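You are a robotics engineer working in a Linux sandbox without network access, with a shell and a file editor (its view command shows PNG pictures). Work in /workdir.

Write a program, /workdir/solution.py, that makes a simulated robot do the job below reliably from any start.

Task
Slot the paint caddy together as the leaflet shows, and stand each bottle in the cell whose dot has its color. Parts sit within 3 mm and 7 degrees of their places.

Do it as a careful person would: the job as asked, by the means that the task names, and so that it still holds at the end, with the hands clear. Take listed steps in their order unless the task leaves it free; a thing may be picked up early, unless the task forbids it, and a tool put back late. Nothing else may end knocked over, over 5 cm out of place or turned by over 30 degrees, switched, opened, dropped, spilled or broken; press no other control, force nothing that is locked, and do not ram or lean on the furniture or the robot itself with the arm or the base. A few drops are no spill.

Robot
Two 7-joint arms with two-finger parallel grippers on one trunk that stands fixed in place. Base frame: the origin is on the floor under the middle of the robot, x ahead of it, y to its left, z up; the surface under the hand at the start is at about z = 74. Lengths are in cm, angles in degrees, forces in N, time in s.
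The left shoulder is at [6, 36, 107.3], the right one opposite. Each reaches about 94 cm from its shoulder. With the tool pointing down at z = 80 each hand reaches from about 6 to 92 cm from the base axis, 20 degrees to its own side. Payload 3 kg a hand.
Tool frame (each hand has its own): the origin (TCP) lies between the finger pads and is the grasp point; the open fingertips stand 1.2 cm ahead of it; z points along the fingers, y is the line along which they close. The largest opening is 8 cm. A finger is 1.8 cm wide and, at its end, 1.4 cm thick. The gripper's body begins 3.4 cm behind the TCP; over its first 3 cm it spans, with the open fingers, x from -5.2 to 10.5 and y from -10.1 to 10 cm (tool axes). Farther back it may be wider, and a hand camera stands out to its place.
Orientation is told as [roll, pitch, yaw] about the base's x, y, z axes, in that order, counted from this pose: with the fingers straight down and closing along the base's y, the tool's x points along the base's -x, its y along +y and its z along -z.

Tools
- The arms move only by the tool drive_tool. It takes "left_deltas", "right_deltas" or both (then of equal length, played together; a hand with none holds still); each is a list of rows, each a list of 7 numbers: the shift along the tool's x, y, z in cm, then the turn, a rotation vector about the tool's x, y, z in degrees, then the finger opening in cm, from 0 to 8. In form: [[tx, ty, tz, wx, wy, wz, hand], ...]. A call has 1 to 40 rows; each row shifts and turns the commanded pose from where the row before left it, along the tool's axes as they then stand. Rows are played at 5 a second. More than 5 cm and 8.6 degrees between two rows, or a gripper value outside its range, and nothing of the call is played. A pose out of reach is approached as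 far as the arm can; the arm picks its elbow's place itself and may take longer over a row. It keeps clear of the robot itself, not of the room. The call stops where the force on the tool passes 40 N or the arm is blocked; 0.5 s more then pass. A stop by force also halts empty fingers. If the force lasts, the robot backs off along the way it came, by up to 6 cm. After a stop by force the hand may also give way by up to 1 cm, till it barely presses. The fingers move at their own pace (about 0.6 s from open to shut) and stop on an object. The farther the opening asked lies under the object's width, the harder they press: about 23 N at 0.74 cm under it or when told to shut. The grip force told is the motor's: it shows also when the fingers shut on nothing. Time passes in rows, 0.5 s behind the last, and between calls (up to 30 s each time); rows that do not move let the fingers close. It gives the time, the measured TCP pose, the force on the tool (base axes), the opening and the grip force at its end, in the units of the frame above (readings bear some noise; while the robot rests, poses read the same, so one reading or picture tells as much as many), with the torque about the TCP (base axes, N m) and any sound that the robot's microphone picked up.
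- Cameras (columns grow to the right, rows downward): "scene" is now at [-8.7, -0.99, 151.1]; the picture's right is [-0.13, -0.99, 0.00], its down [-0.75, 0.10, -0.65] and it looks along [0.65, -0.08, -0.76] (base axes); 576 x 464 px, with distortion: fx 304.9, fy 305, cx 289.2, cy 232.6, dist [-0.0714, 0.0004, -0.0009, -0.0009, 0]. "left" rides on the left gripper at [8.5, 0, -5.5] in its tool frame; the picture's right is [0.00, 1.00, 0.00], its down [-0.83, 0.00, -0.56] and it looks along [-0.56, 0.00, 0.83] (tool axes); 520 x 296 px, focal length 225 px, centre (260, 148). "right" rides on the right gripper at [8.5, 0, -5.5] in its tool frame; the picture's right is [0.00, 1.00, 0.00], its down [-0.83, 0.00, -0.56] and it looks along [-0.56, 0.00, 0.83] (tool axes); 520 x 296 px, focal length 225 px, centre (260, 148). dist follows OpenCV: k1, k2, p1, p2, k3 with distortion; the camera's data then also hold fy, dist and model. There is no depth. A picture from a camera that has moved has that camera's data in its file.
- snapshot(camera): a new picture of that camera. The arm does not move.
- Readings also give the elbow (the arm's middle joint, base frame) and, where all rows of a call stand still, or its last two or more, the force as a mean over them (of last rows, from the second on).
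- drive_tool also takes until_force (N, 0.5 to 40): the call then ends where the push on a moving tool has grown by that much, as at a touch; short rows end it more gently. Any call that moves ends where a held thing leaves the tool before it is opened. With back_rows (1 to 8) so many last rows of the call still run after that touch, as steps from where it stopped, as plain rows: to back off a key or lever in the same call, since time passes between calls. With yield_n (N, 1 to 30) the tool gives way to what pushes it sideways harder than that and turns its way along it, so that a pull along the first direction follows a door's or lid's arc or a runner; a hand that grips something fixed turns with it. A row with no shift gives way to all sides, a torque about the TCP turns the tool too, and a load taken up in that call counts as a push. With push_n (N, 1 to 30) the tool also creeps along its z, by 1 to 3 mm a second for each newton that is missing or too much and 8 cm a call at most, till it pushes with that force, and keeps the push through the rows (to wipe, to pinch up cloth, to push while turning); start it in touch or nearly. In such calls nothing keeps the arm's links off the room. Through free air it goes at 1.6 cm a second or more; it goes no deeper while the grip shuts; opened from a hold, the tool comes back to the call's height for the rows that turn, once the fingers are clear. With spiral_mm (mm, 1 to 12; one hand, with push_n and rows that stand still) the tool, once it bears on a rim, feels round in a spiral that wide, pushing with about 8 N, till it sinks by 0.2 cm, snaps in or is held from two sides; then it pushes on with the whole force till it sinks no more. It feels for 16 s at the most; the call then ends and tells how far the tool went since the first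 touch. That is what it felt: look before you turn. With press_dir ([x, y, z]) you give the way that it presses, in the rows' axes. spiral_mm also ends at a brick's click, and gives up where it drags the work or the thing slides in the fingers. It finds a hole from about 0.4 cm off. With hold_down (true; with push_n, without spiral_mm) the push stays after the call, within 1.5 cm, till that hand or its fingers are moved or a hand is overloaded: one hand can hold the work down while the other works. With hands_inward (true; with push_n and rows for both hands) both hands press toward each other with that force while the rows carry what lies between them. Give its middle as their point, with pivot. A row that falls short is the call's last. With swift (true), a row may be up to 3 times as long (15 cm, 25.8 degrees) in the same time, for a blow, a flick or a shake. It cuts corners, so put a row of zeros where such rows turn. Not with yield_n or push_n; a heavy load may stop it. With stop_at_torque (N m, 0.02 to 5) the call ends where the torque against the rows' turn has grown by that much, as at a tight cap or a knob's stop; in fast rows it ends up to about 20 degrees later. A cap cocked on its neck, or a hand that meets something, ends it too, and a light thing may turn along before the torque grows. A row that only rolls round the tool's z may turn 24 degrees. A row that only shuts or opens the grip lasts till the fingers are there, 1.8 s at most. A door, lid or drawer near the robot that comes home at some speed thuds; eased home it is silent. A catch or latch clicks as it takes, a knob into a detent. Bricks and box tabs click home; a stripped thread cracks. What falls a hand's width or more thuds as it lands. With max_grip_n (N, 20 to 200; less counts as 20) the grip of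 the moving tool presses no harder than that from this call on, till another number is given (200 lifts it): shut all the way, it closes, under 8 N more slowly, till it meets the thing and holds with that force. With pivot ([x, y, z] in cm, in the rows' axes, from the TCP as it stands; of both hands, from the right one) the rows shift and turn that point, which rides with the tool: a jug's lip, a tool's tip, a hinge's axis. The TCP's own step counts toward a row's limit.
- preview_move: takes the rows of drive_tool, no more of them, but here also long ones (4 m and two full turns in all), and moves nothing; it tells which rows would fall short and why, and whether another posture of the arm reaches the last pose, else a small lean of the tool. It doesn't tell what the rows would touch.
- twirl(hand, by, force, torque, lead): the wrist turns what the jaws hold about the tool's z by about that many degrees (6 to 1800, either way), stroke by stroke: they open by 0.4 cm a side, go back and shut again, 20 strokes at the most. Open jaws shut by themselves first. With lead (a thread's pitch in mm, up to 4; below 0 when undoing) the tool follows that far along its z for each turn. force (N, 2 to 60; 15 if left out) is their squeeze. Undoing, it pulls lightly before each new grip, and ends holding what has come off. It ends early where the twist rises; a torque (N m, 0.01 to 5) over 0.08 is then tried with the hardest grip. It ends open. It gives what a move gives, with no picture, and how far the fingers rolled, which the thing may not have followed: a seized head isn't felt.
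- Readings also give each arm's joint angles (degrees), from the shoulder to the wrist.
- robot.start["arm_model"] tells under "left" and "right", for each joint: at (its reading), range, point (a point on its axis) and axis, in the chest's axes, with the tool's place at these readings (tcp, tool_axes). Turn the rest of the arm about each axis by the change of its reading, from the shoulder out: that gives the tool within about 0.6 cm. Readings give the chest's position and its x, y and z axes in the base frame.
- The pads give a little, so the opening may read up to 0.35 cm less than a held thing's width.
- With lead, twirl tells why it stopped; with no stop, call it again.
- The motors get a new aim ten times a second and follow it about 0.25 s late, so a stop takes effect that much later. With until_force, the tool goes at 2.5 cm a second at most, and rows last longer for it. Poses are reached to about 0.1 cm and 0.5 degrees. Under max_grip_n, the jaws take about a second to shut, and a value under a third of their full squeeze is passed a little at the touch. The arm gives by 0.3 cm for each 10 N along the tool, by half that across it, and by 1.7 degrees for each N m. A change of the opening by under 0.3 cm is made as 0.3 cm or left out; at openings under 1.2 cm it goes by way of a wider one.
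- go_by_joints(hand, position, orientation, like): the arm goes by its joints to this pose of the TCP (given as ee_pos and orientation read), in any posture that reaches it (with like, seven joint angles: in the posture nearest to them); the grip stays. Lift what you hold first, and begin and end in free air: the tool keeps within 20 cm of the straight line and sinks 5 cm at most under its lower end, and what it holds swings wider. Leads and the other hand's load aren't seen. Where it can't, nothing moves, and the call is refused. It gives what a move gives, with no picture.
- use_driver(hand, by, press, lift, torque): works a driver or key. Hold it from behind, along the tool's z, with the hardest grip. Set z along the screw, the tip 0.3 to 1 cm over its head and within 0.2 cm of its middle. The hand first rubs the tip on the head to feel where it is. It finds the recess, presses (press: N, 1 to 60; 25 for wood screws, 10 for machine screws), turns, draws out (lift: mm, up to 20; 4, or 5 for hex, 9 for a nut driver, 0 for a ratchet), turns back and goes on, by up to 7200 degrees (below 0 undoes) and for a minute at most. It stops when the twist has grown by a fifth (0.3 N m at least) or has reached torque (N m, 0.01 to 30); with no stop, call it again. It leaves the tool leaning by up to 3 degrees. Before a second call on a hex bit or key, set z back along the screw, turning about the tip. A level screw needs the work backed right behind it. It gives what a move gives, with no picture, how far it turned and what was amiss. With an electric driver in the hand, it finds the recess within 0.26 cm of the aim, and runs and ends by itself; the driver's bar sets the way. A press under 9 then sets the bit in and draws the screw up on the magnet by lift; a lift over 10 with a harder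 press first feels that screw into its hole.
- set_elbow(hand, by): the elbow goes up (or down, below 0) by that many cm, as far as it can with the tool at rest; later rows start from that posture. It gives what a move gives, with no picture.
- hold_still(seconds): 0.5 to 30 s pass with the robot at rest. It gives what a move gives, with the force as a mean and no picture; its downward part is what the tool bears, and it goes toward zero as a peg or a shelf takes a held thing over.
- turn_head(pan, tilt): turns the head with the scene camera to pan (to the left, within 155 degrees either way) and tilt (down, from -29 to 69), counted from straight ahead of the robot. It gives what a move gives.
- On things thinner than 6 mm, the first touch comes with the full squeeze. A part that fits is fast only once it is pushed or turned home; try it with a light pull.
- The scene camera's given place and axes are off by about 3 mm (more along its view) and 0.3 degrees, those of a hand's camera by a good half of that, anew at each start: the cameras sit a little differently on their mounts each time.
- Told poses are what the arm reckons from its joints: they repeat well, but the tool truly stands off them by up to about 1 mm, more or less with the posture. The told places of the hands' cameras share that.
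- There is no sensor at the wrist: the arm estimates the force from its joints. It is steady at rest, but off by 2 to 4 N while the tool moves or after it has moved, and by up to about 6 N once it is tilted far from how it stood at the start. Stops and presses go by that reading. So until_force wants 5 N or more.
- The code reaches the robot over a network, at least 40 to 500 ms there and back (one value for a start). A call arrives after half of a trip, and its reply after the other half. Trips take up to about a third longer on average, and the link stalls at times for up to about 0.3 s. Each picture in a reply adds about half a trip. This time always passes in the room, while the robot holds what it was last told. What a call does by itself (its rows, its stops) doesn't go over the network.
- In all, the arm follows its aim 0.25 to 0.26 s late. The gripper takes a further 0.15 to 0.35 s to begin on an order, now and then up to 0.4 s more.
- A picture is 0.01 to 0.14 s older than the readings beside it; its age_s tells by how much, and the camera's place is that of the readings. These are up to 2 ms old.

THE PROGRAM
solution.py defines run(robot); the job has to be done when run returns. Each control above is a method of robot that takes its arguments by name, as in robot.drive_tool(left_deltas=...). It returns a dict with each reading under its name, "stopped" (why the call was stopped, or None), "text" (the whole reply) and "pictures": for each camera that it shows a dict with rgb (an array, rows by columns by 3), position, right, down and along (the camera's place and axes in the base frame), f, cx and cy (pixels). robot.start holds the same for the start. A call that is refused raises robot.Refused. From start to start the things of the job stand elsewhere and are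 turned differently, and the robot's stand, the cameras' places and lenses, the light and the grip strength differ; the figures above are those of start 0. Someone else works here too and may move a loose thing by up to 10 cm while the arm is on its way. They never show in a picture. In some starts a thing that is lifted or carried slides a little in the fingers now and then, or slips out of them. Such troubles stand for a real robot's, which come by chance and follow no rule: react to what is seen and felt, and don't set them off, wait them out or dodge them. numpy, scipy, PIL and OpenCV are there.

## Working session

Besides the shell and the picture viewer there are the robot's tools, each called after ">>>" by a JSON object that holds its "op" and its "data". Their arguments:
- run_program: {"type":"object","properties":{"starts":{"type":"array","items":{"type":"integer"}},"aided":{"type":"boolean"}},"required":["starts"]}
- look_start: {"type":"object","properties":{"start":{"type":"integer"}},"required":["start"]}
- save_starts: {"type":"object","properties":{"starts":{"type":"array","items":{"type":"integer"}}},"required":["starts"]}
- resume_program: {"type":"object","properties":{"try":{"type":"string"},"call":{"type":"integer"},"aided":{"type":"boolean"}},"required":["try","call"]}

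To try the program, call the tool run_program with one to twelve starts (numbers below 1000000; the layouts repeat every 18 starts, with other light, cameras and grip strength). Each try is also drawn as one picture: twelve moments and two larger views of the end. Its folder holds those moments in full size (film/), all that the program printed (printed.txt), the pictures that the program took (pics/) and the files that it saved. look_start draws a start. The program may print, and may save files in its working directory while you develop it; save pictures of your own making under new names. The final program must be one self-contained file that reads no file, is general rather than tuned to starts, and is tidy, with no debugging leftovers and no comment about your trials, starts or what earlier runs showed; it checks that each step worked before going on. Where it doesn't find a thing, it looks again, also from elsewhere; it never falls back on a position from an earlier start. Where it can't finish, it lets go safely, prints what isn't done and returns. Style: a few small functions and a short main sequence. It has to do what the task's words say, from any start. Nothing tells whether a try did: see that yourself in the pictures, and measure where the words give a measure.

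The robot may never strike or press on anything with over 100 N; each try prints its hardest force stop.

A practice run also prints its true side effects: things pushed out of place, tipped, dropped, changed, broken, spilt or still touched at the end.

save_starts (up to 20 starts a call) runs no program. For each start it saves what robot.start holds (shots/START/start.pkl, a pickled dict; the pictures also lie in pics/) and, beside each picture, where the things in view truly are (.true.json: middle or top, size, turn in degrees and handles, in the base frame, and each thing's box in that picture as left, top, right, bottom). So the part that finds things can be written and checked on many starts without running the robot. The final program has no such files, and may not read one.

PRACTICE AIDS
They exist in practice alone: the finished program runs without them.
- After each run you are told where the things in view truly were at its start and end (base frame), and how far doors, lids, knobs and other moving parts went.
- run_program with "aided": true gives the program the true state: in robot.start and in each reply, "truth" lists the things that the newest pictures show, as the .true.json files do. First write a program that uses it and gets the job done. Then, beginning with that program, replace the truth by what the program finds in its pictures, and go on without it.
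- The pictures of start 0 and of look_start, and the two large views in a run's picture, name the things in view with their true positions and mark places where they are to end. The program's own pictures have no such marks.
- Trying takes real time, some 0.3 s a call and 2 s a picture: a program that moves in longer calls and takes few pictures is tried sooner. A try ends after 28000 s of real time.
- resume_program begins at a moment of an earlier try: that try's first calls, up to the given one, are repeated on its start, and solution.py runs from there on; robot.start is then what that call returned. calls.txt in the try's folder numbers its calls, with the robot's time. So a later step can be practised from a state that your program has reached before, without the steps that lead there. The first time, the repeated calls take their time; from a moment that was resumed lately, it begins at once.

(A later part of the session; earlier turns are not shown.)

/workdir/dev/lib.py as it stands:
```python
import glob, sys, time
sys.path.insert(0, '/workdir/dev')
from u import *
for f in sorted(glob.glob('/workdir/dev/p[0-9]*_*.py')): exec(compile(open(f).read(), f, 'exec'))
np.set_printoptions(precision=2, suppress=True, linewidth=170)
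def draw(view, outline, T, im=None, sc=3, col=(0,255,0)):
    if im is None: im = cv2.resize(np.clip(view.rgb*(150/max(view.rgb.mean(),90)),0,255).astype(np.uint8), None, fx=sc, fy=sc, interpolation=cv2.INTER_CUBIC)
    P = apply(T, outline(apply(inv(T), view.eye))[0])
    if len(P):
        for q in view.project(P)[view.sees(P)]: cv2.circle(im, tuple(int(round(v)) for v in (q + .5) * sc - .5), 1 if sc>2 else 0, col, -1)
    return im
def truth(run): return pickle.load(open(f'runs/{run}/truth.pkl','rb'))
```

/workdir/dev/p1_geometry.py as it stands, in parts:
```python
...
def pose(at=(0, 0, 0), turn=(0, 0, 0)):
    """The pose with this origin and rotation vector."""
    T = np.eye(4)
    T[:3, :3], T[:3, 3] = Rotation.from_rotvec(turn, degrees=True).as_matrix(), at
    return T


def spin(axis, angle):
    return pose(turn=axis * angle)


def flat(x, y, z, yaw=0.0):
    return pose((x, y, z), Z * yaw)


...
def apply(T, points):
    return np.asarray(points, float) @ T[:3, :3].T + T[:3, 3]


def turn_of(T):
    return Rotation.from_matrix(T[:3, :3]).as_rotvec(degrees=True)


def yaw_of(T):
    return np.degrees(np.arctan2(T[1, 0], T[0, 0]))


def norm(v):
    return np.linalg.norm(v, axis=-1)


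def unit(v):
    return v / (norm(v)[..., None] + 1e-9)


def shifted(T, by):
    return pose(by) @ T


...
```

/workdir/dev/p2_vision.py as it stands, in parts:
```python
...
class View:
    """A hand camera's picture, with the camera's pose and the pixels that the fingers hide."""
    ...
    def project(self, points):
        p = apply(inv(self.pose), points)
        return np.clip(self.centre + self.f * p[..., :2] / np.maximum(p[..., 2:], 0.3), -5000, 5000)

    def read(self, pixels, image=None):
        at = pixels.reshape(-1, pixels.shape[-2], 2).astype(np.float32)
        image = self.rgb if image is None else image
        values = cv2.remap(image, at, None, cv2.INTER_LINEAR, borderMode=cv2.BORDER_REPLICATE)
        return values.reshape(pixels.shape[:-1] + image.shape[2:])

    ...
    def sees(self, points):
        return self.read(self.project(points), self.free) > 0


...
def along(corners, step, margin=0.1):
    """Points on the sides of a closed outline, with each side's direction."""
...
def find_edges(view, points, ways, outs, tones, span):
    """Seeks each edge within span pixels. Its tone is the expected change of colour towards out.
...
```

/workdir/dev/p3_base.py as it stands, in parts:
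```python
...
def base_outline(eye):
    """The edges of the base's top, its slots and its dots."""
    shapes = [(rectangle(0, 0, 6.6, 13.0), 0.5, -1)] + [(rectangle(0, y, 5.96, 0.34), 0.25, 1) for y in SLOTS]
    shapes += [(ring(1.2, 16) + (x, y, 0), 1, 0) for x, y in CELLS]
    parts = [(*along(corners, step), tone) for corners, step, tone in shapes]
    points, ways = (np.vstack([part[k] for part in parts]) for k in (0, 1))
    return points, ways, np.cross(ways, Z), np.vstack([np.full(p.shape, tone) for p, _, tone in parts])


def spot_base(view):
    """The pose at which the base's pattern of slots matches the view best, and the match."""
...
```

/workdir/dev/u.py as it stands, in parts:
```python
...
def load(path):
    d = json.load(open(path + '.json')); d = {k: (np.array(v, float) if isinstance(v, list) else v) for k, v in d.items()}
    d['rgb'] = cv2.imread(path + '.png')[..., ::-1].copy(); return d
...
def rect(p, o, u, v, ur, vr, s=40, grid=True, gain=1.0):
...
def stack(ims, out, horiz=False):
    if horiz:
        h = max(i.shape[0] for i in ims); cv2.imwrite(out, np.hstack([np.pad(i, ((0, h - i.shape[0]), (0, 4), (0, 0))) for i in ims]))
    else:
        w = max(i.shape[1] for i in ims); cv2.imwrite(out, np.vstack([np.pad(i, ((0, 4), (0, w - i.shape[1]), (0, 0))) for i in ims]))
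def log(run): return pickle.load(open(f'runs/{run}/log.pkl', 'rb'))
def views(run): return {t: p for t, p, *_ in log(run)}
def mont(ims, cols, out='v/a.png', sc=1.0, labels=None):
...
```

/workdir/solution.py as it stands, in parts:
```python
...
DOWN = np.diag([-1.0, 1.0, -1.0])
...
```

```bash
cd /workdir; cat > /tmp/a.py <<'EOF'
exec(open('dev/lib.py').read())
res={}; M={}
for s in [0,1,2,3,4,7,8,11,12]:
    V=views(f'005_start{s}')
    T0=max([spot_base(View(V[k],np.eye(4),8)) for k in ('L0','R0')],key=lambda x:x[0])[1]
    for ks,oth in ((['L1','L2','L3'],['L0','L4','L6']),(['R6','R7','R8'],['R0','R4','R5'])):
        vs=[View(V[k],np.eye(4),8) for k in ks]
        T,sh=fit(base_outline,vs[:1],T0,[1,1,.05,0,0,3],spans=(6,4,3,2))
        T[2,3]=FLOOR
        T,sh=fit(base_outline,vs,T,[1,1,.0,0,0,3],mount=True)
        m=inv(vs[0].told)@vs[0].pose; M[s,ks[0][0]]=(m,T)
        print(s,T[:3,3],round(yaw_of(T),2),'share %.2f rms %.2f'%(sh,fit.rms),fit.state[6:],end=' | ')
        for k in oth:
            T2,sh=fit(base_outline,[View(V[k],m,8)],T,[1,1,1,0,0,3],spans=(2,2,1.5)); print((T2-T)[:3,3],end=' ')
        print()
        for v in vs:
            P,W,O,tn=base_outline(None); k=v.sees(apply(T,P)); R=T[:3,:3].T
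            px,n,c=find_edges(v,apply(T,P),W@R,O@R,tn,1.5)
            d=np.sum((px-v.project(apply(T,P)))*n,1); sc=np.sum((v.project(apply(T,P+0.01*O))-v.project(apply(T,P)))*n,1)/0.01
            for name,sel in dict(outx=(tn[:,0]<0)&(abs(O[:,0])>.5),outy=(tn[:,0]<0)&(abs(O[:,1])>.5),slotx=(tn[:,0]>0)&(abs(O[:,0])>.5),sloty=(tn[:,0]>0)&(abs(O[:,1])>.5),dot=tn[:,0]==0).items():
                sel=sel&k&(c>.5)
                if sel.sum(): res.setdefault(name,[]).append((np.median(d[sel]),np.median(sc[sel])))
for k,v in res.items(): v=np.array(v); print(k,'px',v[:,0].mean().round(2),v[:,0].std().round(2),'px/cm',v[:,1].mean().round(1))
pickle.dump(M,open('dev/mounts.pkl','wb'))
EOF
python3 /tmp/a.py
```

```text
0 [54.48  0.01 76.1 ] -0.06 share 0.99 rms 0.15 [-0.06  0.01 -0.07  0.09  0.03  0.09  0.04] | [-0.07  0.02 -0.1 ] [ 0.04  0.01 -0.11] [-0.02 -0.07 -0.18] 
0 [54.42 -0.01 76.1 ] -0.04 share 0.98 rms 0.19 [-0.27  0.13 -0.06  0.12  0.19 -0.21 -0.18] | [-0.04 -0.08  0.01] [-0.09 -0.03  0.02] [-0.06 -0.17  0.01] 
1 [69.49 -5.01 76.1 ] 0.03 share 0.94 rms 0.20 [-0.38 -0.14 -0.04  0.21 -0.05  0.08  0.11] | [-0.21  0.01  0.14] [0.06 0.08 0.09] [0.04 0.05 0.05] 
1 [69.48 -5.07 76.1 ] -0.01 share 0.99 rms 0.15 [-0.04  0.08  0.06  0.02  0.06  0.03  0.  ] | [-0.05 -0.04 -0.05] [-0.08 -0.01 -0.02] [-0.04 -0.01 -0.01] 
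2 [59.47 -4.98 76.1 ] -0.04 share 0.97 rms 0.19 [-0.32 -0.07 -0.14  0.1   0.11 -0.03 -0.01] | [-0.02  0.1  -0.1 ] [ 0.04  0.   -0.1 ] [-0.01 -0.09 -0.27] 
2 [59.36 -4.99 76.1 ] 0.17 share 0.98 rms 0.17 [-0.14 -0.03 -0.13  0.22  0.09  0.17 -0.02] | [-0.11 -0.02  0.06] [-0.11 -0.05  0.13] [-0.01  0.06 -0.02] 
3 [69.31 -9.92 76.1 ] -0.09 share 0.98 rms 0.18 [-0.18 -0.06  0.02 -0.13  0.12 -0.09 -0.04] | [-0.11 -0.02  0.06] [-0.02 -0.08 -0.05] [-0.04 -0.1  -0.12] 
3 [69.32 -9.93 76.1 ] 0.04 share 0.99 rms 0.19 [-0.24  0.1   0.16 -0.48  0.19 -0.04 -0.04] | [-0.1   0.02  0.06] [-0.13 -0.03  0.11] [-0.04  0.05  0.01] 
4 [69.55  0.   76.1 ] 0.01 share 0.98 rms 0.17 [-0.14  0.17 -0.18 -0.16 -0.01  0.12  0.08] | [-0.04  0.03 -0.02] [ 0.01  0.01 -0.06] [ 0.07 -0.12 -0.14] 
4 [69.37 -0.06 76.1 ] 0.03 share 0.98 rms 0.17 [-0.04 -0.23  0.03 -0.09  0.09  0.01  0.13] | [-0.14  0.01  0.22] [-0.08 -0.01  0.14] [-0.04  0.14  0.07] 
7 [74.32 -5.15 76.1 ] -0.13 share 0.98 rms 0.17 [-0.15 -0.04 -0.15  0.15  0.13 -0.01 -0.01] | [-0.19 -0.02  0.08] [-0.11  0.06  0.1 ] [-0.05  0.08  0.11] 
7 [74.23 -4.97 76.1 ] -0.07 share 0.96 rms 0.19 [-0.27  0.17 -0.26  0.05  0.23  0.02 -0.04] | [ 0.01 -0.12 -0.05] [ 0.01 -0.07 -0.04] [-0.04 -0.06 -0.02] 
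8 [59.37 -5.07 76.1 ] -0.1 share 0.98 rms 0.19 [-0.28  0.11 -0.16  0.09  0.    0.11  0.03] | [-0.11  0.06  0.07] [-0.03  0.05  0.07] [0.02 0.06 0.02] 
8 [59.41 -5.04 76.1 ] 0.02 share 0.99 rms 0.18 [-0.23  0.05  0.03 -0.05 -0.03 -0.02 -0.01] | [-0.02 -0.    0.01] [-0.08 -0.02 -0.  ] [-0.04  0.03 -0.02] 
11 [69.36  4.84 76.1 ] -0.11 share 0.98 rms 0.18 [-0.18 -0.1  -0.12 -0.01  0.06  0.03  0.03] | [-0.07  0.08  0.01] [ 0.11  0.08 -0.13] [ 0.13 -0.08 -0.13] 
11 [69.38  5.03 76.1 ] -0.3 share 0.97 rms 0.18 [-0.23 -0.18 -0.25  0.1   0.17  0.02  0.03] | [ 0.03 -0.07  0.03] [-0.01 -0.01  0.07] [-0.11  0.06  0.04] 
12 [64.41  4.87 76.1 ] -0.01 share 0.96 rms 0.20 [-0.33 -0.16 -0.04  0.28  0.03  0.02  0.06] | [-0.12  0.04  0.03] [0.02 0.05 0.05] [ 0.03  0.01 -0.05] 
12 [64.32  4.86 76.1 ] -0.05 share 0.96 rms 0.19 [-0.34 -0.08 -0.08  0.09  0.05  0.05  0.01] | [-0.08  0.01 -0.04] [-0.09  0.02  0.  ] [-0.08  0.01  0.  ] 
outx px 0.07 0.12 px/cm 7.5
outy px -0.06 0.12 px/cm 6.0
slotx px -0.45 0.16 px/cm 7.4
sloty px -0.26 0.12 px/cm 7.8
dot px -0.14 0.12 px/cm 7.7
```

```bash
cd /workdir
sed -i 's/rectangle(0, y, 5.96, 0.34)/rectangle(0, y, 5.935, 0.335)/' dev/p3_base.py
cat > /tmp/a.py <<'EOF'
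exec(open('dev/lib.py').read())
a=cv2.imread('runs/004_start0/pics/015_right.png')[78:160,180:345,::-1]
b=cv2.imread('runs/003_start0/pics/022_left.png')[180:250,60:250,::-1]
V=views('005_start2'); M=pickle.load(open('dev/mounts.pkl','rb'))
v=View(V['R2'],M[2,'R'][0],8)
p=dict(V['R2']); p.update(position=v.eye,right=v.pose[:3,0],down=v.pose[:3,1],along=v.pose[:3,2],cx=259.5,cy=147.5)
c=rect(p,[62,-52.6,75.7],[0,-1,0],[1,0,0],(-6,6),(-2.5,2.5),70)[...,::-1]
v=View(V['R7'],M[2,'R'][0],8)
V=views('005_start12');v=View(V['R6'],M[12,'R'][0],8)
mont([cv2.resize(a,None,fx=5,fy=5,interpolation=cv2.INTER_CUBIC),cv2.resize(b,None,fx=4.4,fy=4.4,interpolation=cv2.INTER_CUBIC),c,cv2.resize(V['R8']['rgb'],None,fx=1.5,fy=1.4)],2)
EOF
python3 /tmp/a.py
```

```text
(no output)
```

View /workdir/v/a.png

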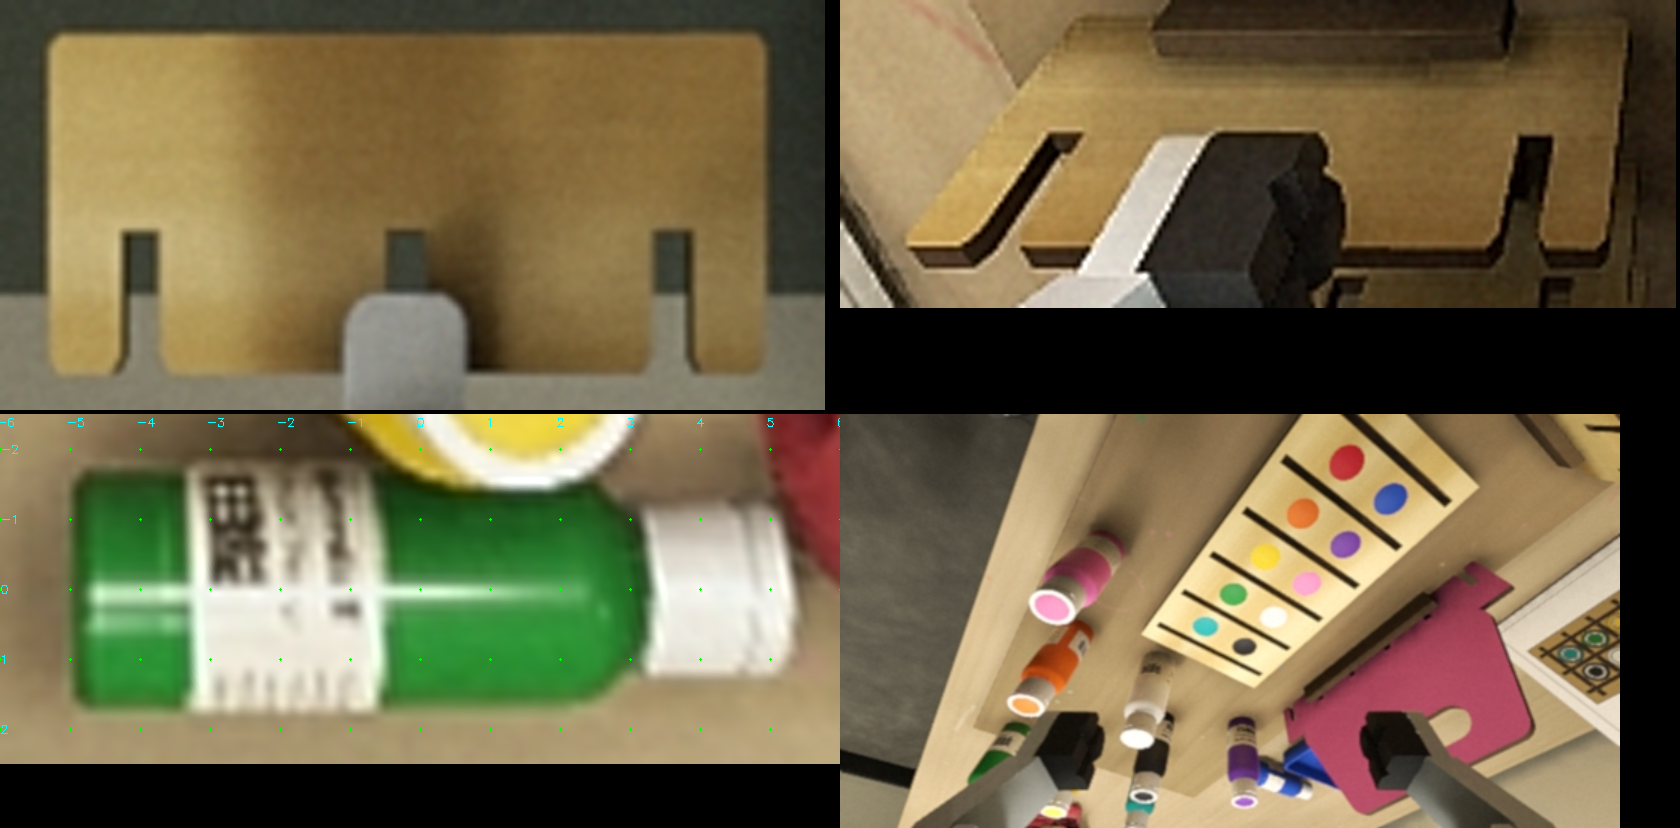

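```bash
cd /workdir
cat > dev/p4_plates.py <<'EOF'


# ---------------------------------------------------------------- the flat parts

class Plate:
    """A flat part: x runs along it, y across it and z up from the middle of its lower edge."""

    def __init__(self, name, half):
        self.name = name
        self.corners = np.array([(x, 0, z) for x, z in half + [(-x, z) for x, z in half[::-1]]], float)
        self.length, self.height = np.ptp(self.corners[:, 0]), self.corners[:, 2].max()
        self.points, self.ways = along(self.corners, 0.3, 0.06)
        self.outs = np.cross(Y, self.ways)
        self.mask = np.zeros((400, 600), np.uint8)
        cv2.fillPoly(self.mask, [self._pixels(self.corners)], 1)
        self.mask = cv2.erode(self.mask, np.ones((3, 3)))

    @staticmethod
    def _pixels(points):
        return np.clip(points[..., ::2] * 20 + (300, 50), 0, (599, 399)).round().astype(np.int32)

    def _hidden(self, points, eye):
        rays = points[:, None] + np.arange(0.15, 13, 0.15)[:, None] * unit(eye - points)[:, None]
        column, row = np.moveaxis(self._pixels(rays), -1, 0)
        return np.any((self.mask[row, column] > 0) & (np.abs(rays[..., 1]) < THICK / 2 - 0.01), 1)

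    def outline(self, eye):
        """The edges seen from eye. The cut rim is darker than whatever lies beside it."""
        rim = np.sum(self.outs * unit(eye - self.points), 1) > 0.05
        parts = []
        for sign in (1, -1):
            points = self.points + sign * Y * THICK / 2
            if sign * eye[1] > THICK / 2:
                outs = np.where(rim[:, None], -self.outs, self.outs)
                parts.append((points, self.ways, outs, np.outer(rim, np.ones(3))))
            else:
                parts.append((points[rim], self.ways[rim], np.tile(sign * Y, (rim.sum(), 1)), np.ones((rim.sum(), 3))))
        ways = unit(np.roll(self.corners, -1, 0) - self.corners)
        lit = np.sum(np.cross(Y, ways) * (eye - self.corners), 1) > 0
        before = np.roll(ways, 1, 0)
        ends = (lit != np.roll(lit, 1)) & (np.cross(before, ways)[:, 1] < 0)
        outs = np.where(lit[:, None], -ways, before)[ends]
        for y in np.linspace(-0.18, 0.18, 5):
            parts.append((self.corners[ends] + y * Y, np.tile(Y, (len(outs), 1)), outs, np.ones(outs.shape)))
        points, ways, outs, tones = (np.vstack(column) for column in zip(*parts))
        keep = ~self._hidden(points, eye)
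        return points[keep], ways[keep], outs[keep], tones[keep]

    def cover(self, view, T):
        """Marks the pixels that this part hides in the view."""
        faces = [view.project(apply(T, self.corners + s * Y * THICK / 2)).round().astype(np.int32) for s in (1, -1)]
        rims = np.stack([faces[0], faces[1], np.roll(faces[1], 1, 0), np.roll(faces[0], 1, 0)], 1)
        for shape in faces + list(rims):
            cv2.fillPoly(view.free, [shape], 0)
            cv2.polylines(view.free, [shape], True, 0, 5)


def notch(x, z, depth):
    """The corners of a notch with a bevelled mouth at height z, from left to right."""
    bevel = z + np.sign(depth) * 0.35
    return [(x - 0.48, z), (x - 0.33, bevel), (x - 0.33, z + depth),
            (x + 0.33, z + depth), (x + 0.33, bevel), (x + 0.48, z)]


COMB = [corner for x in SLOTS[2::-1] for corner in notch(x, 0, NOTCH)] + [(12.25, 0), (12.4, 0.2), (12.4, 4.55)]
DIVIDER = Plate('divider', [(5.75, 0), (5.9, 0.2), (5.9, 5.4), (5.72, 5.6)]
                + notch(PITCH, 5.6, -NOTCH)[::-1] + notch(0, 5.6, -NOTCH)[:2:-1])
SIDE = Plate('side', COMB + [(12.15, 4.8)])
HANDLE = Plate('handle', COMB + [(12.15, 4.8), (9.75, 4.8), (9.85, 5.5), (6.95, 13.8), (6.55, 14.35), (5.9, 14.6)])
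EOF
cat > dev/p5_hand.py <<'EOF'


# ---------------------------------------------------------------- the hands

class Trouble(Exception):
    """A step did not work."""


class Hand:
    """One arm with its gripper and camera. Both hands share one dict of the newest readings."""

    def __init__(self, robot, side, readings):
        self.robot, self.side, self.readings = robot, side, readings
        self.sign = 1 if side == 'left' else -1
        self.opening, self.mount = 8.0, np.eye(4)

    @property
    def pose(self):
        T = np.eye(4)
        T[:3, :3] = Rotation.from_euler('xyz', self.readings[self.side + '_orientation'], degrees=True).as_matrix()
        return shifted(T @ DOWN, self.readings[self.side + '_ee_pos'])

    @property
    def at(self):
        return self.pose[:3, 3]

    @property
    def width(self):
        return self.readings[self.side + '_width']

    @property
    def force(self):
        return np.array(self.readings[self.side + '_force'])

    def rows(self, goals, step):
        rows, last = [], self.pose
        for goal in goals:
            shift, turn = goal[:3, 3] - last[:3, 3], turn_of(inv(last) @ goal)
            count = int(np.ceil(max(norm(shift) / step, norm(turn) / 8, 1e-3)))
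            for k in range(count):
                axes = (last @ pose(turn=turn * k / count))[:3, :3]
                rows.append([float(v) for v in (*(shift @ axes / count), *(turn / count), self.opening)])
            last = goal
        return rows

    def drive(self, rows, **options):
        """Plays rows and tells why they were cut short, if they were."""
        for k in range(0, len(rows), 40):
            reply = self.robot.drive_tool(**{self.side + '_deltas': rows[k:k + 40]}, **options)
            self.readings.update(reply)
            if reply['stopped']:
                return reply['stopped']
        return None

    def move(self, *goals, step=4.0, **options):
        return self.drive(self.rows(goals, step), **options)

    def grip(self, opening, **options):
        self.opening = opening
        self.drive([[0.0] * 6 + [float(opening)]], **options)

    def look(self):
        picture = self.robot.snapshot(camera=self.side)['pictures'][self.side]
        return View(picture, self.mount, self.width)
EOF
cat > dev/dbg.py <<'EOF'


# ---- development wrapper
import pickle, time, traceback
np.set_printoptions(precision=2, suppress=True, linewidth=200)
_LOG, _T0, _NOW = [], time.time(), {}
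def note(*a):
    with open('notes.txt', 'a') as f: print('[%d %.0f]' % (_NOW.get('n', 0), _NOW.get('time', 0)), *a, file=f)
def rel(T): return np.r_[T[:3, 3], turn_of(T)]
class Spy:
    def __init__(s, robot):
        s.r, s.start, s.Refused = robot, robot.start, robot.Refused
        _NOW.update(robot.start); _NOW['n'] = 0
    def __getattr__(s, name):
        def call(**kw):
            r = getattr(s.r, name)(**kw)
            _NOW['n'] += 1
            if name == 'snapshot':
                p = dict(r['pictures'][kw['camera']]); p['rgb'] = cv2.imencode('.png', p['rgb'])[1]
                _LOG.append((_NOW['n'], kw['camera'], p, {k: v for k, v in _NOW.items() if k.startswith(('left', 'right', 'time'))}, r.get('truth')))
                if r.get('truth') is not None: _NOW['truth'] = r['truth']
            else:
                _NOW.update({k: v for k, v in r.items() if k != 'truth'})
                if name != 'preview_move':
                    side = 'left' if 'left_deltas' in kw or kw.get('hand') == 'left' else 'right'
                    extra = [l for l in r['text'].split('\n') if not l.startswith(('left_', 'right_', 'time', 'chest', 'head pan', 'left joints allow', 'right joints allow'))]
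                    with open('moves.txt', 'a') as f: print(_NOW['n'], r['time'], name[:5], side[0], r[side + '_ee_pos'], r[side + '_orientation'], 'F', r[side + '_force'], 'w', r[side + '_width'], r[side + '_gripper_force'], {k: v for k, v in kw.items() if 'deltas' not in k} or '', ' '.join(extra)[:260], file=f)
            return r
        return call
_run = run
def run(robot):
    try:
        _run(Spy(robot))
    except Exception:
        note(traceback.format_exc()); raise
    finally:
        pickle.dump(_LOG, open('log.pkl', 'wb')); note('wall', round(time.time() - _T0), 'cpu', round(time.process_time()))
EOF
cat >> dev/lib.py <<'EOF'
def rel(T): return np.r_[T[:3, 3], turn_of(T)]
def shots(run):
    """call number -> (camera, picture, readings, truth)"""
    out = {}
    for n, cam, p, rd, tr in pickle.load(open(f'runs/{run}/log.pkl', 'rb')):
        p['rgb'] = cv2.imdecode(p['rgb'], 1); out[n] = (cam, p, rd, tr)
    return out
EOF
cat > dev/e4.py <<'EOF'

def tool(x, y, z, yaw=0, pitch=0): return flat(x, y, z, yaw) @ spin(Y, pitch) @ DOWN
def calibrate(h, T0):
    vs = []
    for yaw in (0, -80 * h.sign, 55 * h.sign):
        h.move(tool(T0[0, 3] - 6, T0[1, 3], 96, yaw)); vs.append(h.look())
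    T, sh = fit(base_outline, vs[:1], T0, [1, 1, .05, 0, 0, 3], spans=(6, 4, 3, 2)); T[2, 3] = FLOOR
    T, sh = fit(base_outline, vs, T, [1, 1, 0, 0, 0, 3], mount=True)
    h.mount = inv(vs[0].told) @ vs[0].pose
    note('base', rel(T), sh, 'mount', rel(h.mount))
    return T
def run(robot):
    rd = dict(robot.start); L, R = Hand(robot, 'left', rd), Hand(robot, 'right', rd)
    R.move(tool(46, -36, 110)); L.move(tool(46.5, 22, 112))
    B = calibrate(L, spot_base(L.look())[1])
    P = B @ flat(-7.7, 18.5, MAT - FLOOR)
    G = pose((0, 0, 5.6 - 0.1)) @ DOWN
    L.opening = 2.5
    L.move(shifted(P @ G, Z * 12)); L.move(shifted(P @ G, Z * 3)); L.move(P @ G, step=1); L.grip(0); L.look()
    L.move(shifted(P @ G, Z * 2), step=1); L.look(); L.move(shifted(P @ G, Z * 8)); L.look()
    held = inv(G)
    S = lambda B: B @ pose((0, SLOTS[0], 0))
    L.move(shifted(S(B) @ inv(held), Z * 5)); L.move(shifted(S(B) @ inv(held), Z * 0.6), step=2)
    def align(dx, dy):
        nonlocal B, held
        for k in range(3):
            v = L.look()
            T, sh = fit(DIVIDER.outline, [v], v.tool @ held, [.2, .1, .1, 1, 1, 1]); held = inv(v.tool) @ T
            DIVIDER.cover(v, T)
            B, sb = fit(base_outline, [v], B, [.2, .2, .1, .1, .1, .3], spans=(3, 2, 1.5))
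            goal = S(B) @ pose((dx, dy, 0.5)) @ inv(held)
            err = rel(inv(S(B)) @ T)
            note('  held', rel(G @ held), round(sh, 2), 'base', rel(B), round(sb, 2), 'err', err)
            if abs(err[0] - dx) < 0.02 and abs(err[1] - dy) < 0.015: break
            L.move(goal)
    for dx, dy in [(0, 0), (0, .05), (0, -.05), (0, .1), (0, -.1), (0, .18), (.1, 0), (-.2, 0)]:
        align(dx, dy)
        f0, p0 = L.force, L.at
        stop = L.move(shifted(L.pose, -Z * 1.6), step=0.15, until_force=6)
        note(dx, dy, 'moved', L.at - p0, 'dF', L.force - f0, bool(stop)); L.look()
        L.move(shifted(L.pose, Z * (p0[2] - L.at[2])), step=0.4)
    align(0, 0)
    L.move(shifted(L.pose, -Z * 1.6), step=0.15, until_force=6)
    p0 = L.at; L.move(shifted(L.pose, -Z * 0.8), step=0.1, until_force=15); note('push', L.at - p0, L.force)
    L.grip(2.5); L.look(); L.move(shifted(L.pose, Z * 8)); L.look()
    L.opening = 0
    L.move(B @ tool(-8, 8, 10)); L.move(B @ tool(-8, 8, 0.5)); L.move(B @ tool(-6, 8, 0.5), step=0.2, until_force=15); note(L.at, L.force)
    L.move(B @ tool(-8, 8, 0.5), B @ tool(-6, 0, 20)); v = L.look()
    note(rel(fit(base_outline, [v], B, [1, 1, .1, 0, 0, 3], spans=(6, 4, 3, 2))[0]))
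EOF
cat > dev/build.sh <<'EOF'
#!/bin/bash
# build.sh [experiment.py] : development build with the logging wrapper
cd /workdir; cat dev/p[0-9]*_*.py $@ dev/dbg.py > solution.py; python3 -m py_compile solution.py
EOF
chmod +x dev/build.sh; dev/build.sh dev/e4.py
```

```text
(no output)
```

>>> {"op": "run_program", "data": {"starts": [0], "aided": true}}

```text
start 0: the program ran to its end; ended at 101 s after 108 calls; force stops 0; side effects: none; picture: runs/006_start0/film.png
truly, at the start (base frame, cm): short caddy divider middle [46.7, 18.5, 77.7], turned 0.0 degrees; short caddy divider middle [61.7, 18.5, 77.7], turned 0.0 degrees; short caddy divider middle [46.7, 23.0, 77.7], turned 0.0 degrees; short caddy divider middle [61.7, 23.0, 77.7], turned 0.0 degrees; short caddy divider middle [46.7, 27.5, 77.7], turned 0.0 degrees; short caddy divider middle [61.7, 27.5, 77.7], turned 0.0 degrees; long caddy side middle [54.9, 32.0, 77.3], turned 0.0 degrees; long caddy side middle [54.9, 36.5, 77.3], turned 0.0 degrees; caddy handle panel middle [67.4, -3.0, 82.2], turned -90.0 degrees; sealed red acrylic bottle middle [42.7, -32.4, 79.9], turned 81.0 degrees; sealed orange acrylic bottle middle [44.4, -19.0, 79.9], turned -86.0 degrees; sealed yellow acrylic bottle middle [45.8, -46.1, 79.0], turned -1.0 degrees; sealed green acrylic bottle middle [62.1, -45.3, 79.0], turned -7.0 degrees; sealed teal acrylic bottle middle [38.3, -39.6, 79.9], turned 95.0 degrees; sealed blue acrylic bottle middle [77.8, -32.7, 75.7], turned -91.0 degrees; sealed purple acrylic bottle middle [64.3, -32.0, 79.9], turned 13.0 degrees
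truly, at the end (base frame, cm): short caddy divider middle [56.6, 8.6, 76.6], turned -6.0 degrees; short caddy divider middle [61.7, 18.5, 77.7], turned 0.0 degrees; short caddy divider middle [46.7, 23.0, 77.7], turned 0.0 degrees; short caddy divider middle [61.7, 23.0, 77.7], turned 0.0 degrees; short caddy divider middle [46.7, 27.5, 77.7], turned 0.0 degrees; short caddy divider middle [61.7, 27.5, 77.7], turned 0.0 degrees; long caddy side middle [54.9, 32.0, 77.3], turned 0.0 degrees; long caddy side middle [54.9, 36.5, 77.3], turned 0.0 degrees; caddy handle panel middle [67.4, -3.0, 82.2], turned -90.0 degrees; sealed red acrylic bottle middle [42.7, -32.4, 79.9], turned 81.0 degrees; sealed orange acrylic bottle middle [44.4, -19.0, 79.9], turned -86.0 degrees; sealed yellow acrylic bottle middle [45.8, -46.1, 79.0], turned -1.0 degrees; sealed green acrylic bottle middle [62.1, -45.3, 79.0], turned -7.0 degrees; sealed teal acrylic bottle middle [38.3, -39.6, 79.9], turned 95.0 degrees; sealed blue acrylic bottle middle [77.8, -32.7, 75.7], turned -91.0 degrees; sealed purple acrylic bottle middle [64.3, -32.0, 79.9], turned 13.0 degrees
```

```bash
cd /workdir; cut -c1-190 runs/006_start0/notes.txt; cat > /tmp/a.py <<'EOF'
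exec(open('dev/lib.py').read())
S=shots('006_start0'); ks=list(S)
print(ks)
sel=[ks[i] for i in (5,6,7,8,10,-4,-3,-2,-1)]
mont([S[k][1]['rgb'] for k in sel],3,labels=sel)
EOF
python3 /tmp/a.py
```

```text
[9 15] base [54.48  0.02 76.1   0.   -0.   -0.15] 0.9872903451309831 mount [ 0.03 -0.07  0.11  0.03  0.06  0.07]
[21 28]   held [-0.12 -0.04 -0.   -0.49  0.53 -0.07] 0.6 base [54.48  0.02 76.07  0.08  0.08 -0.12] 0.96 err [-0.05  0.04  0.61 -0.38  0.29 -0.3 ]
[23 29]   held [-0.31 -0.06  0.01 -0.66  1.29 -0.19] 0.62 base [54.49  0.02 76.07  0.11  0.12 -0.13] 0.96 err [-0.25  0.01  0.52 -0.59  1.02  0.09]
[25 30]   held [-0.38 -0.04 -0.01 -0.45  2.14 -0.21] 0.64 base [54.5   0.   76.1   0.1   0.15 -0.14] 0.96 err [-0.    0.01  0.49  0.31  0.74  0.07]
[26 33] 0 0 moved [-0.01 -0.04 -0.73] dF [0.2 0.3 0.1] True
[29 34]   held [-0.25 -0.08 -0.03 -0.78  1.96 -0.21] 0.62 base [54.5  -0.   76.09  0.11  0.16 -0.14] 0.96 err [ 0.14  0.01  0.42  0.25  0.48 -0.02]
[31 36]   held [-0.22 -0.12 -0.06 -1.23  1.31 -0.22] 0.63 base [54.5   0.03 76.06  0.13  0.18 -0.13] 0.96 err [ 0.15  0.02  0.53 -0.31 -0.68 -0.05]
[33 37]   held [-0.21 -0.19 -0.07 -1.98  1.39 -0.22] 0.57 base [54.51  0.   76.09  0.13  0.14 -0.15] 0.96 err [-0.02 -0.01  0.49 -0.89  0.28 -0.02]
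[35 40] 0 0.05 moved [ 0.04  0.   -0.44] dF [ 0.5 -0.4 -1. ] True
[38 42]   held [-0.17 -0.25 -0.02 -2.4   1.16 -0.29] 0.44 base [54.51  0.01 76.06  0.13  0.14 -0.14] 0.96 err [ 0.13 -0.04  0.49 -0.57 -0.39 -0.16]
[40 43]   held [-0.18 -0.31  0.01 -3.01  1.05 -0.24] 0.6 base [54.53  0.01 76.08  0.12  0.16 -0.15] 0.96 err [-0.02 -0.05  0.61 -0.62 -0.08 -0.1 ]
[42 44]   held [-0.18 -0.27  0.04 -2.69  0.9  -0.36] 0.51 base [54.48  0.   76.11  0.11  0.14 -0.12] 0.96 err [ 0.15 -0.06  0.47  0.2  -0.29 -0.23]
[44 47] 0 -0.05 moved [-0.04  0.01 -0.4 ] dF [-2.1  0.5  1.4] True
[47 49]   held [-0.39 -0.2   0.11 -1.99  1.9  -0.36] 0.56 base [54.52  0.01 76.08  0.09  0.16 -0.11] 0.96 err [-0.27  0.02  0.61  0.97  1.2   0.29]
[49 50]   held [-0.68 -0.33  0.31 -3.47  2.9  -0.05] 0.62 base [54.53 -0.   76.09  0.1   0.15 -0.16] 0.96 err [-0.3   0.01  0.74 -1.19  0.9   0.27]
[51 51]   held [-0.7  -0.32  0.38 -3.47  3.    0.12] 0.54 base [54.51  0.02 76.09  0.07  0.15 -0.12] 0.96 err [ 0.09  0.01  0.61 -0.25  0.42  0.41]
[53 54] 0 0.1 moved [ 0.06  0.   -0.15] dF [ 0.6  0.  -0.4] True
[56 56]   held [-0.98 -0.45  0.41 -4.6   3.03  0.74] 0.51 base [54.52  0.02 76.09  0.08  0.15 -0.14] 0.96 err [-0.23  0.04  0.59 -0.96 -0.13  0.51]
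[58 57]   held [-1.   -0.48  0.42 -5.01  3.08  0.63] 0.58 base [54.5   0.02 76.08  0.09  0.15 -0.16] 0.96 err [ 0.05 -0.05  0.59 -0.37 -0.21 -0.1 ]
[60 58]   held [-0.95 -0.43  0.34 -4.51  3.15  0.39] 0.7 base [54.49  0.07 76.08  0.08  0.13 -0.14] 0.96 err [ 0.12 -0.09  0.43  0.69  0.27 -0.32]
[62 61] 0 -0.1 moved [-0.01  0.01 -0.11] dF [-0.4  0.4 -0.1] True
[65 62]   held [-0.94 -0.48  0.33 -4.97  3.41  0.59] 0.55 base [54.5   0.01 76.08  0.1   0.16 -0.13] 0.96 err [ 0.04 -0.05  0.5  -0.35  0.1  -0.13]
[67 63]   held [-0.95 -0.61  0.36 -5.45  3.22  0.43] 0.51 base [54.54  0.02 76.09  0.11  0.16 -0.11] 0.96 err [-0.01 -0.01  0.6  -0.87 -0.09  0.2 ]
[69 65]   held [-0.94 -0.73  0.35 -6.52  3.53  1.13] 0.5 base [54.52  0.05 76.09  0.11  0.17 -0.12] 0.96 err [ 0.11  0.01  0.45 -0.93  0.08  0.36]
[71 68] 0 0.18 moved [ 0.   -0.02 -0.14] dF [-0.9 -0.3  0.3] True
[74 69]   held [-1.   -0.75  0.35 -6.54  3.91  1.49] 0.12 base [54.51  0.03 76.08  0.11  0.17 -0.14] 0.95 err [-0.02  0.24  0.48  0.04  0.5   0.73]
[76 70]   held [-1.06 -0.77  0.4  -7.38  3.95  1.49] 0.59 base [54.53  0.03 76.08  0.11  0.16 -0.12] 0.96 err [ 0.08 -0.06  0.56 -0.87  0.06 -0.2 ]
[78 71]   held [-0.94 -0.79  0.43 -7.53  3.28  1.66] 0.54 base [54.51  0.06 76.09  0.09  0.15 -0.11] 0.97 err [ 0.29 -0.05  0.58 -0.03 -0.74 -0.06]
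[80 74] 0.1 0 moved [ 0.05 -0.07 -0.12] dF [-0.8  0.4 -1. ] True
[83 76]   held [-0.79 -0.86  0.43 -7.83  3.01  1.98] 0.46 base [54.49  0.03 76.09  0.1   0.18 -0.16] 0.97 err [ 0.28  0.05  0.55 -0.16 -0.3   0.84]
[85 77]   held [-0.86 -0.89  0.52 -8.54  2.97  2.17] 0.57 base [54.52  0.03 76.06  0.1   0.2  -0.14] 0.95 err [-0.25 -0.04  0.63 -0.81  0.13 -0.04]
[87 78]   held [-0.86 -0.92  0.51 -8.78  2.83  2.3 ] 0.56 base [54.51  0.04 76.1   0.11  0.19 -0.16] 0.96 err [-0.23 -0.04  0.53 -0.12 -0.26  0.06]
[89 81] -0.2 0 moved [ 0.02 -0.01 -0.04] dF [ 0.5  0.3 -1.5] True
[92 82]   held [-0.98 -0.96  0.52 -8.98  3.23  2.32] 0.58 base [54.52  0.04 76.09  0.12  0.19 -0.15] 0.96 err [-0.22 -0.03  0.5  -0.23  0.54  0.12]
[94 83]   held [-0.93 -1.04  0.5  -9.44  3.48  2.36] 0.46 base [54.52  0.05 76.06  0.12  0.19 -0.13] 0.97 err [ 0.02 -0.03  0.48 -0.25  0.3   0.14]
[96 85]   held [ -0.85  -1.13   0.53 -10.3    2.84   2.96] 0.47 base [54.5   0.01 76.13  0.1   0.16 -0.17] 0.94 err [ 0.12  0.    0.52 -0.83 -0.66  0.37]
[99 90] push [ 0.08 -0.02  0.01] [-1.9 -2.6  3.3]
[106 99] [48.45  8.08 76.81] [-2.9 -1.3 -0.2]
[108 101] [55.65 -0.16 76.07  0.09  0.16 -3.45]
[108 101] wall 73 cpu 2
[3, 5, 7, 9, 14, 16, 18, 21, 23, 25, 27, 29, 31, 33, 36, 38, 40, 42, 45, 47, 49, 51, 54, 56, 58, 60, 63, 65, 67, 69, 72, 74, 76, 78, 81, 83, 85, 87, 90, 92, 94, 96, 101, 103, 108]
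```

View /workdir/v/a.png

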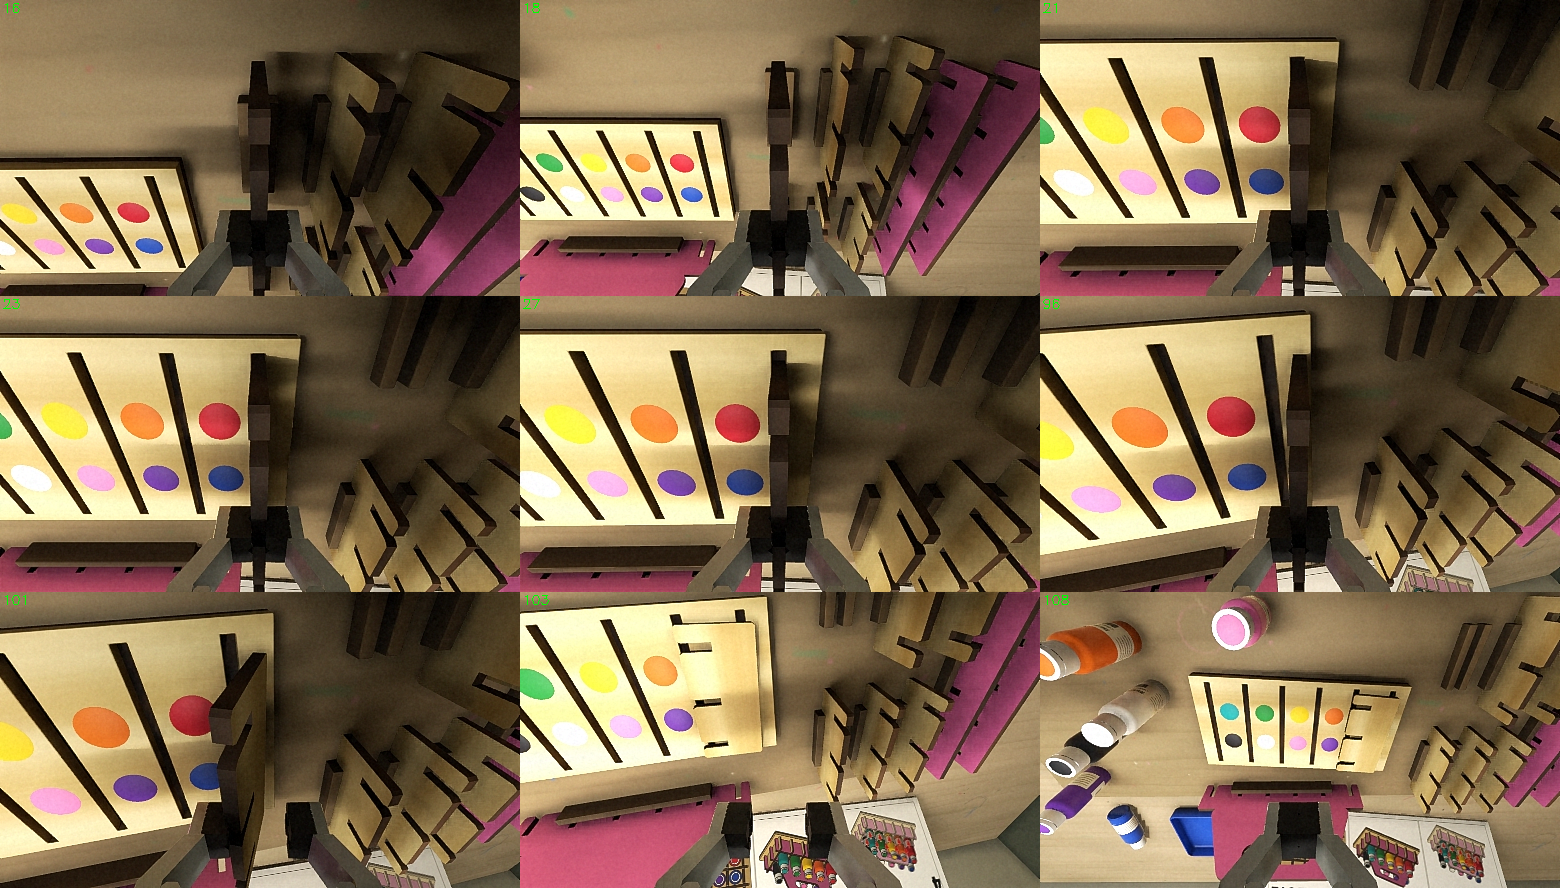

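```bash
cd /workdir
grep -n "until" runs/006_start0/moves.txt | head -3 | cut -c1-330; cat > /tmp/a.py <<'EOF'
exec(open('dev/lib.py').read())
S=shots('006_start0'); m=pose([0.03,-0.07,0.11],[0.03,0.06,0.07])
G = pose((0, 0, 5.6 - 0.1)) @ DOWN
ims=[]
for k in (18,21,96):
    v=View(S[k][1],m,0.6); T0=v.tool@inv(G)
    print([ (t['centre'],t['yaw'],t['tilt']) for t in S[k][3] if 'divider' in t['name']][0], apply(T0,[0,0,2.8]))
    T,sh=fit(DIVIDER.outline,[v],T0,[.2,.02,.1,.1,1,.1])
    print(rel(inv(T0)@T),sh,fit.state[6])
    for TT in (T0,T):
        ims.append(draw(v,DIVIDER.outline,TT,sc=4)[160:,900:1180])
mont(ims,6)
EOF
python3 /tmp/a.py
```

```text
16:26 33.0 drive l [54.74, 10.95, 81.37] [0.8, -1.6, 0.0] F [-1.3, 0.5, -0.4] w 0.58 23.3 {'until_force': 6} stopped in row 8 (left hand): the force on the tool changed by as much as was asked; the commanded pose now lies on the row's line, as far along as the tool got
21:35 40.3 drive l [54.66, 11.04, 81.73] [2.0, -0.9, 0.0] F [-0.7, -0.8, 0.1] w 0.58 23.1 {'until_force': 6} stopped in row 6 (left hand): the force on the tool changed by as much as was asked; the commanded pose now lies on the row's line, as far along as the tool got
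26:44 47.4 drive l [54.59, 10.94, 81.75] [3.0, -0.7, 0.5] F [-1.8, 0.3, 0.7] w 0.58 22.9 {'until_force': 6} stopped in row 6 (left hand): the force on the tool changed by as much as was asked; the commanded pose now lies on the row's line, as far along as the tool got
([46.7, 18.5, 85.7], 0.0, 1) [46.92 18.5  85.7 ]
[-0.13 -0.    0.01 -0.05  0.67  0.02] 0.7488934703373568 -0.09183843433618573
([54.4, 11.0, 79.5], 0.0, 0) [54.56 11.09 79.5 ]
[-0.1  -0.   -0.03 -0.04 -0.29  0.  ] 0.617839106634563 -0.18067402822114298
([55.1, 11.7, 79.2], -2.0, 10) [55.41 11.7  79.14]
[-0.07 -0.    0.    0.04  0.08 -0.  ] 0.6064743147787709 -0.11356836270175075
```

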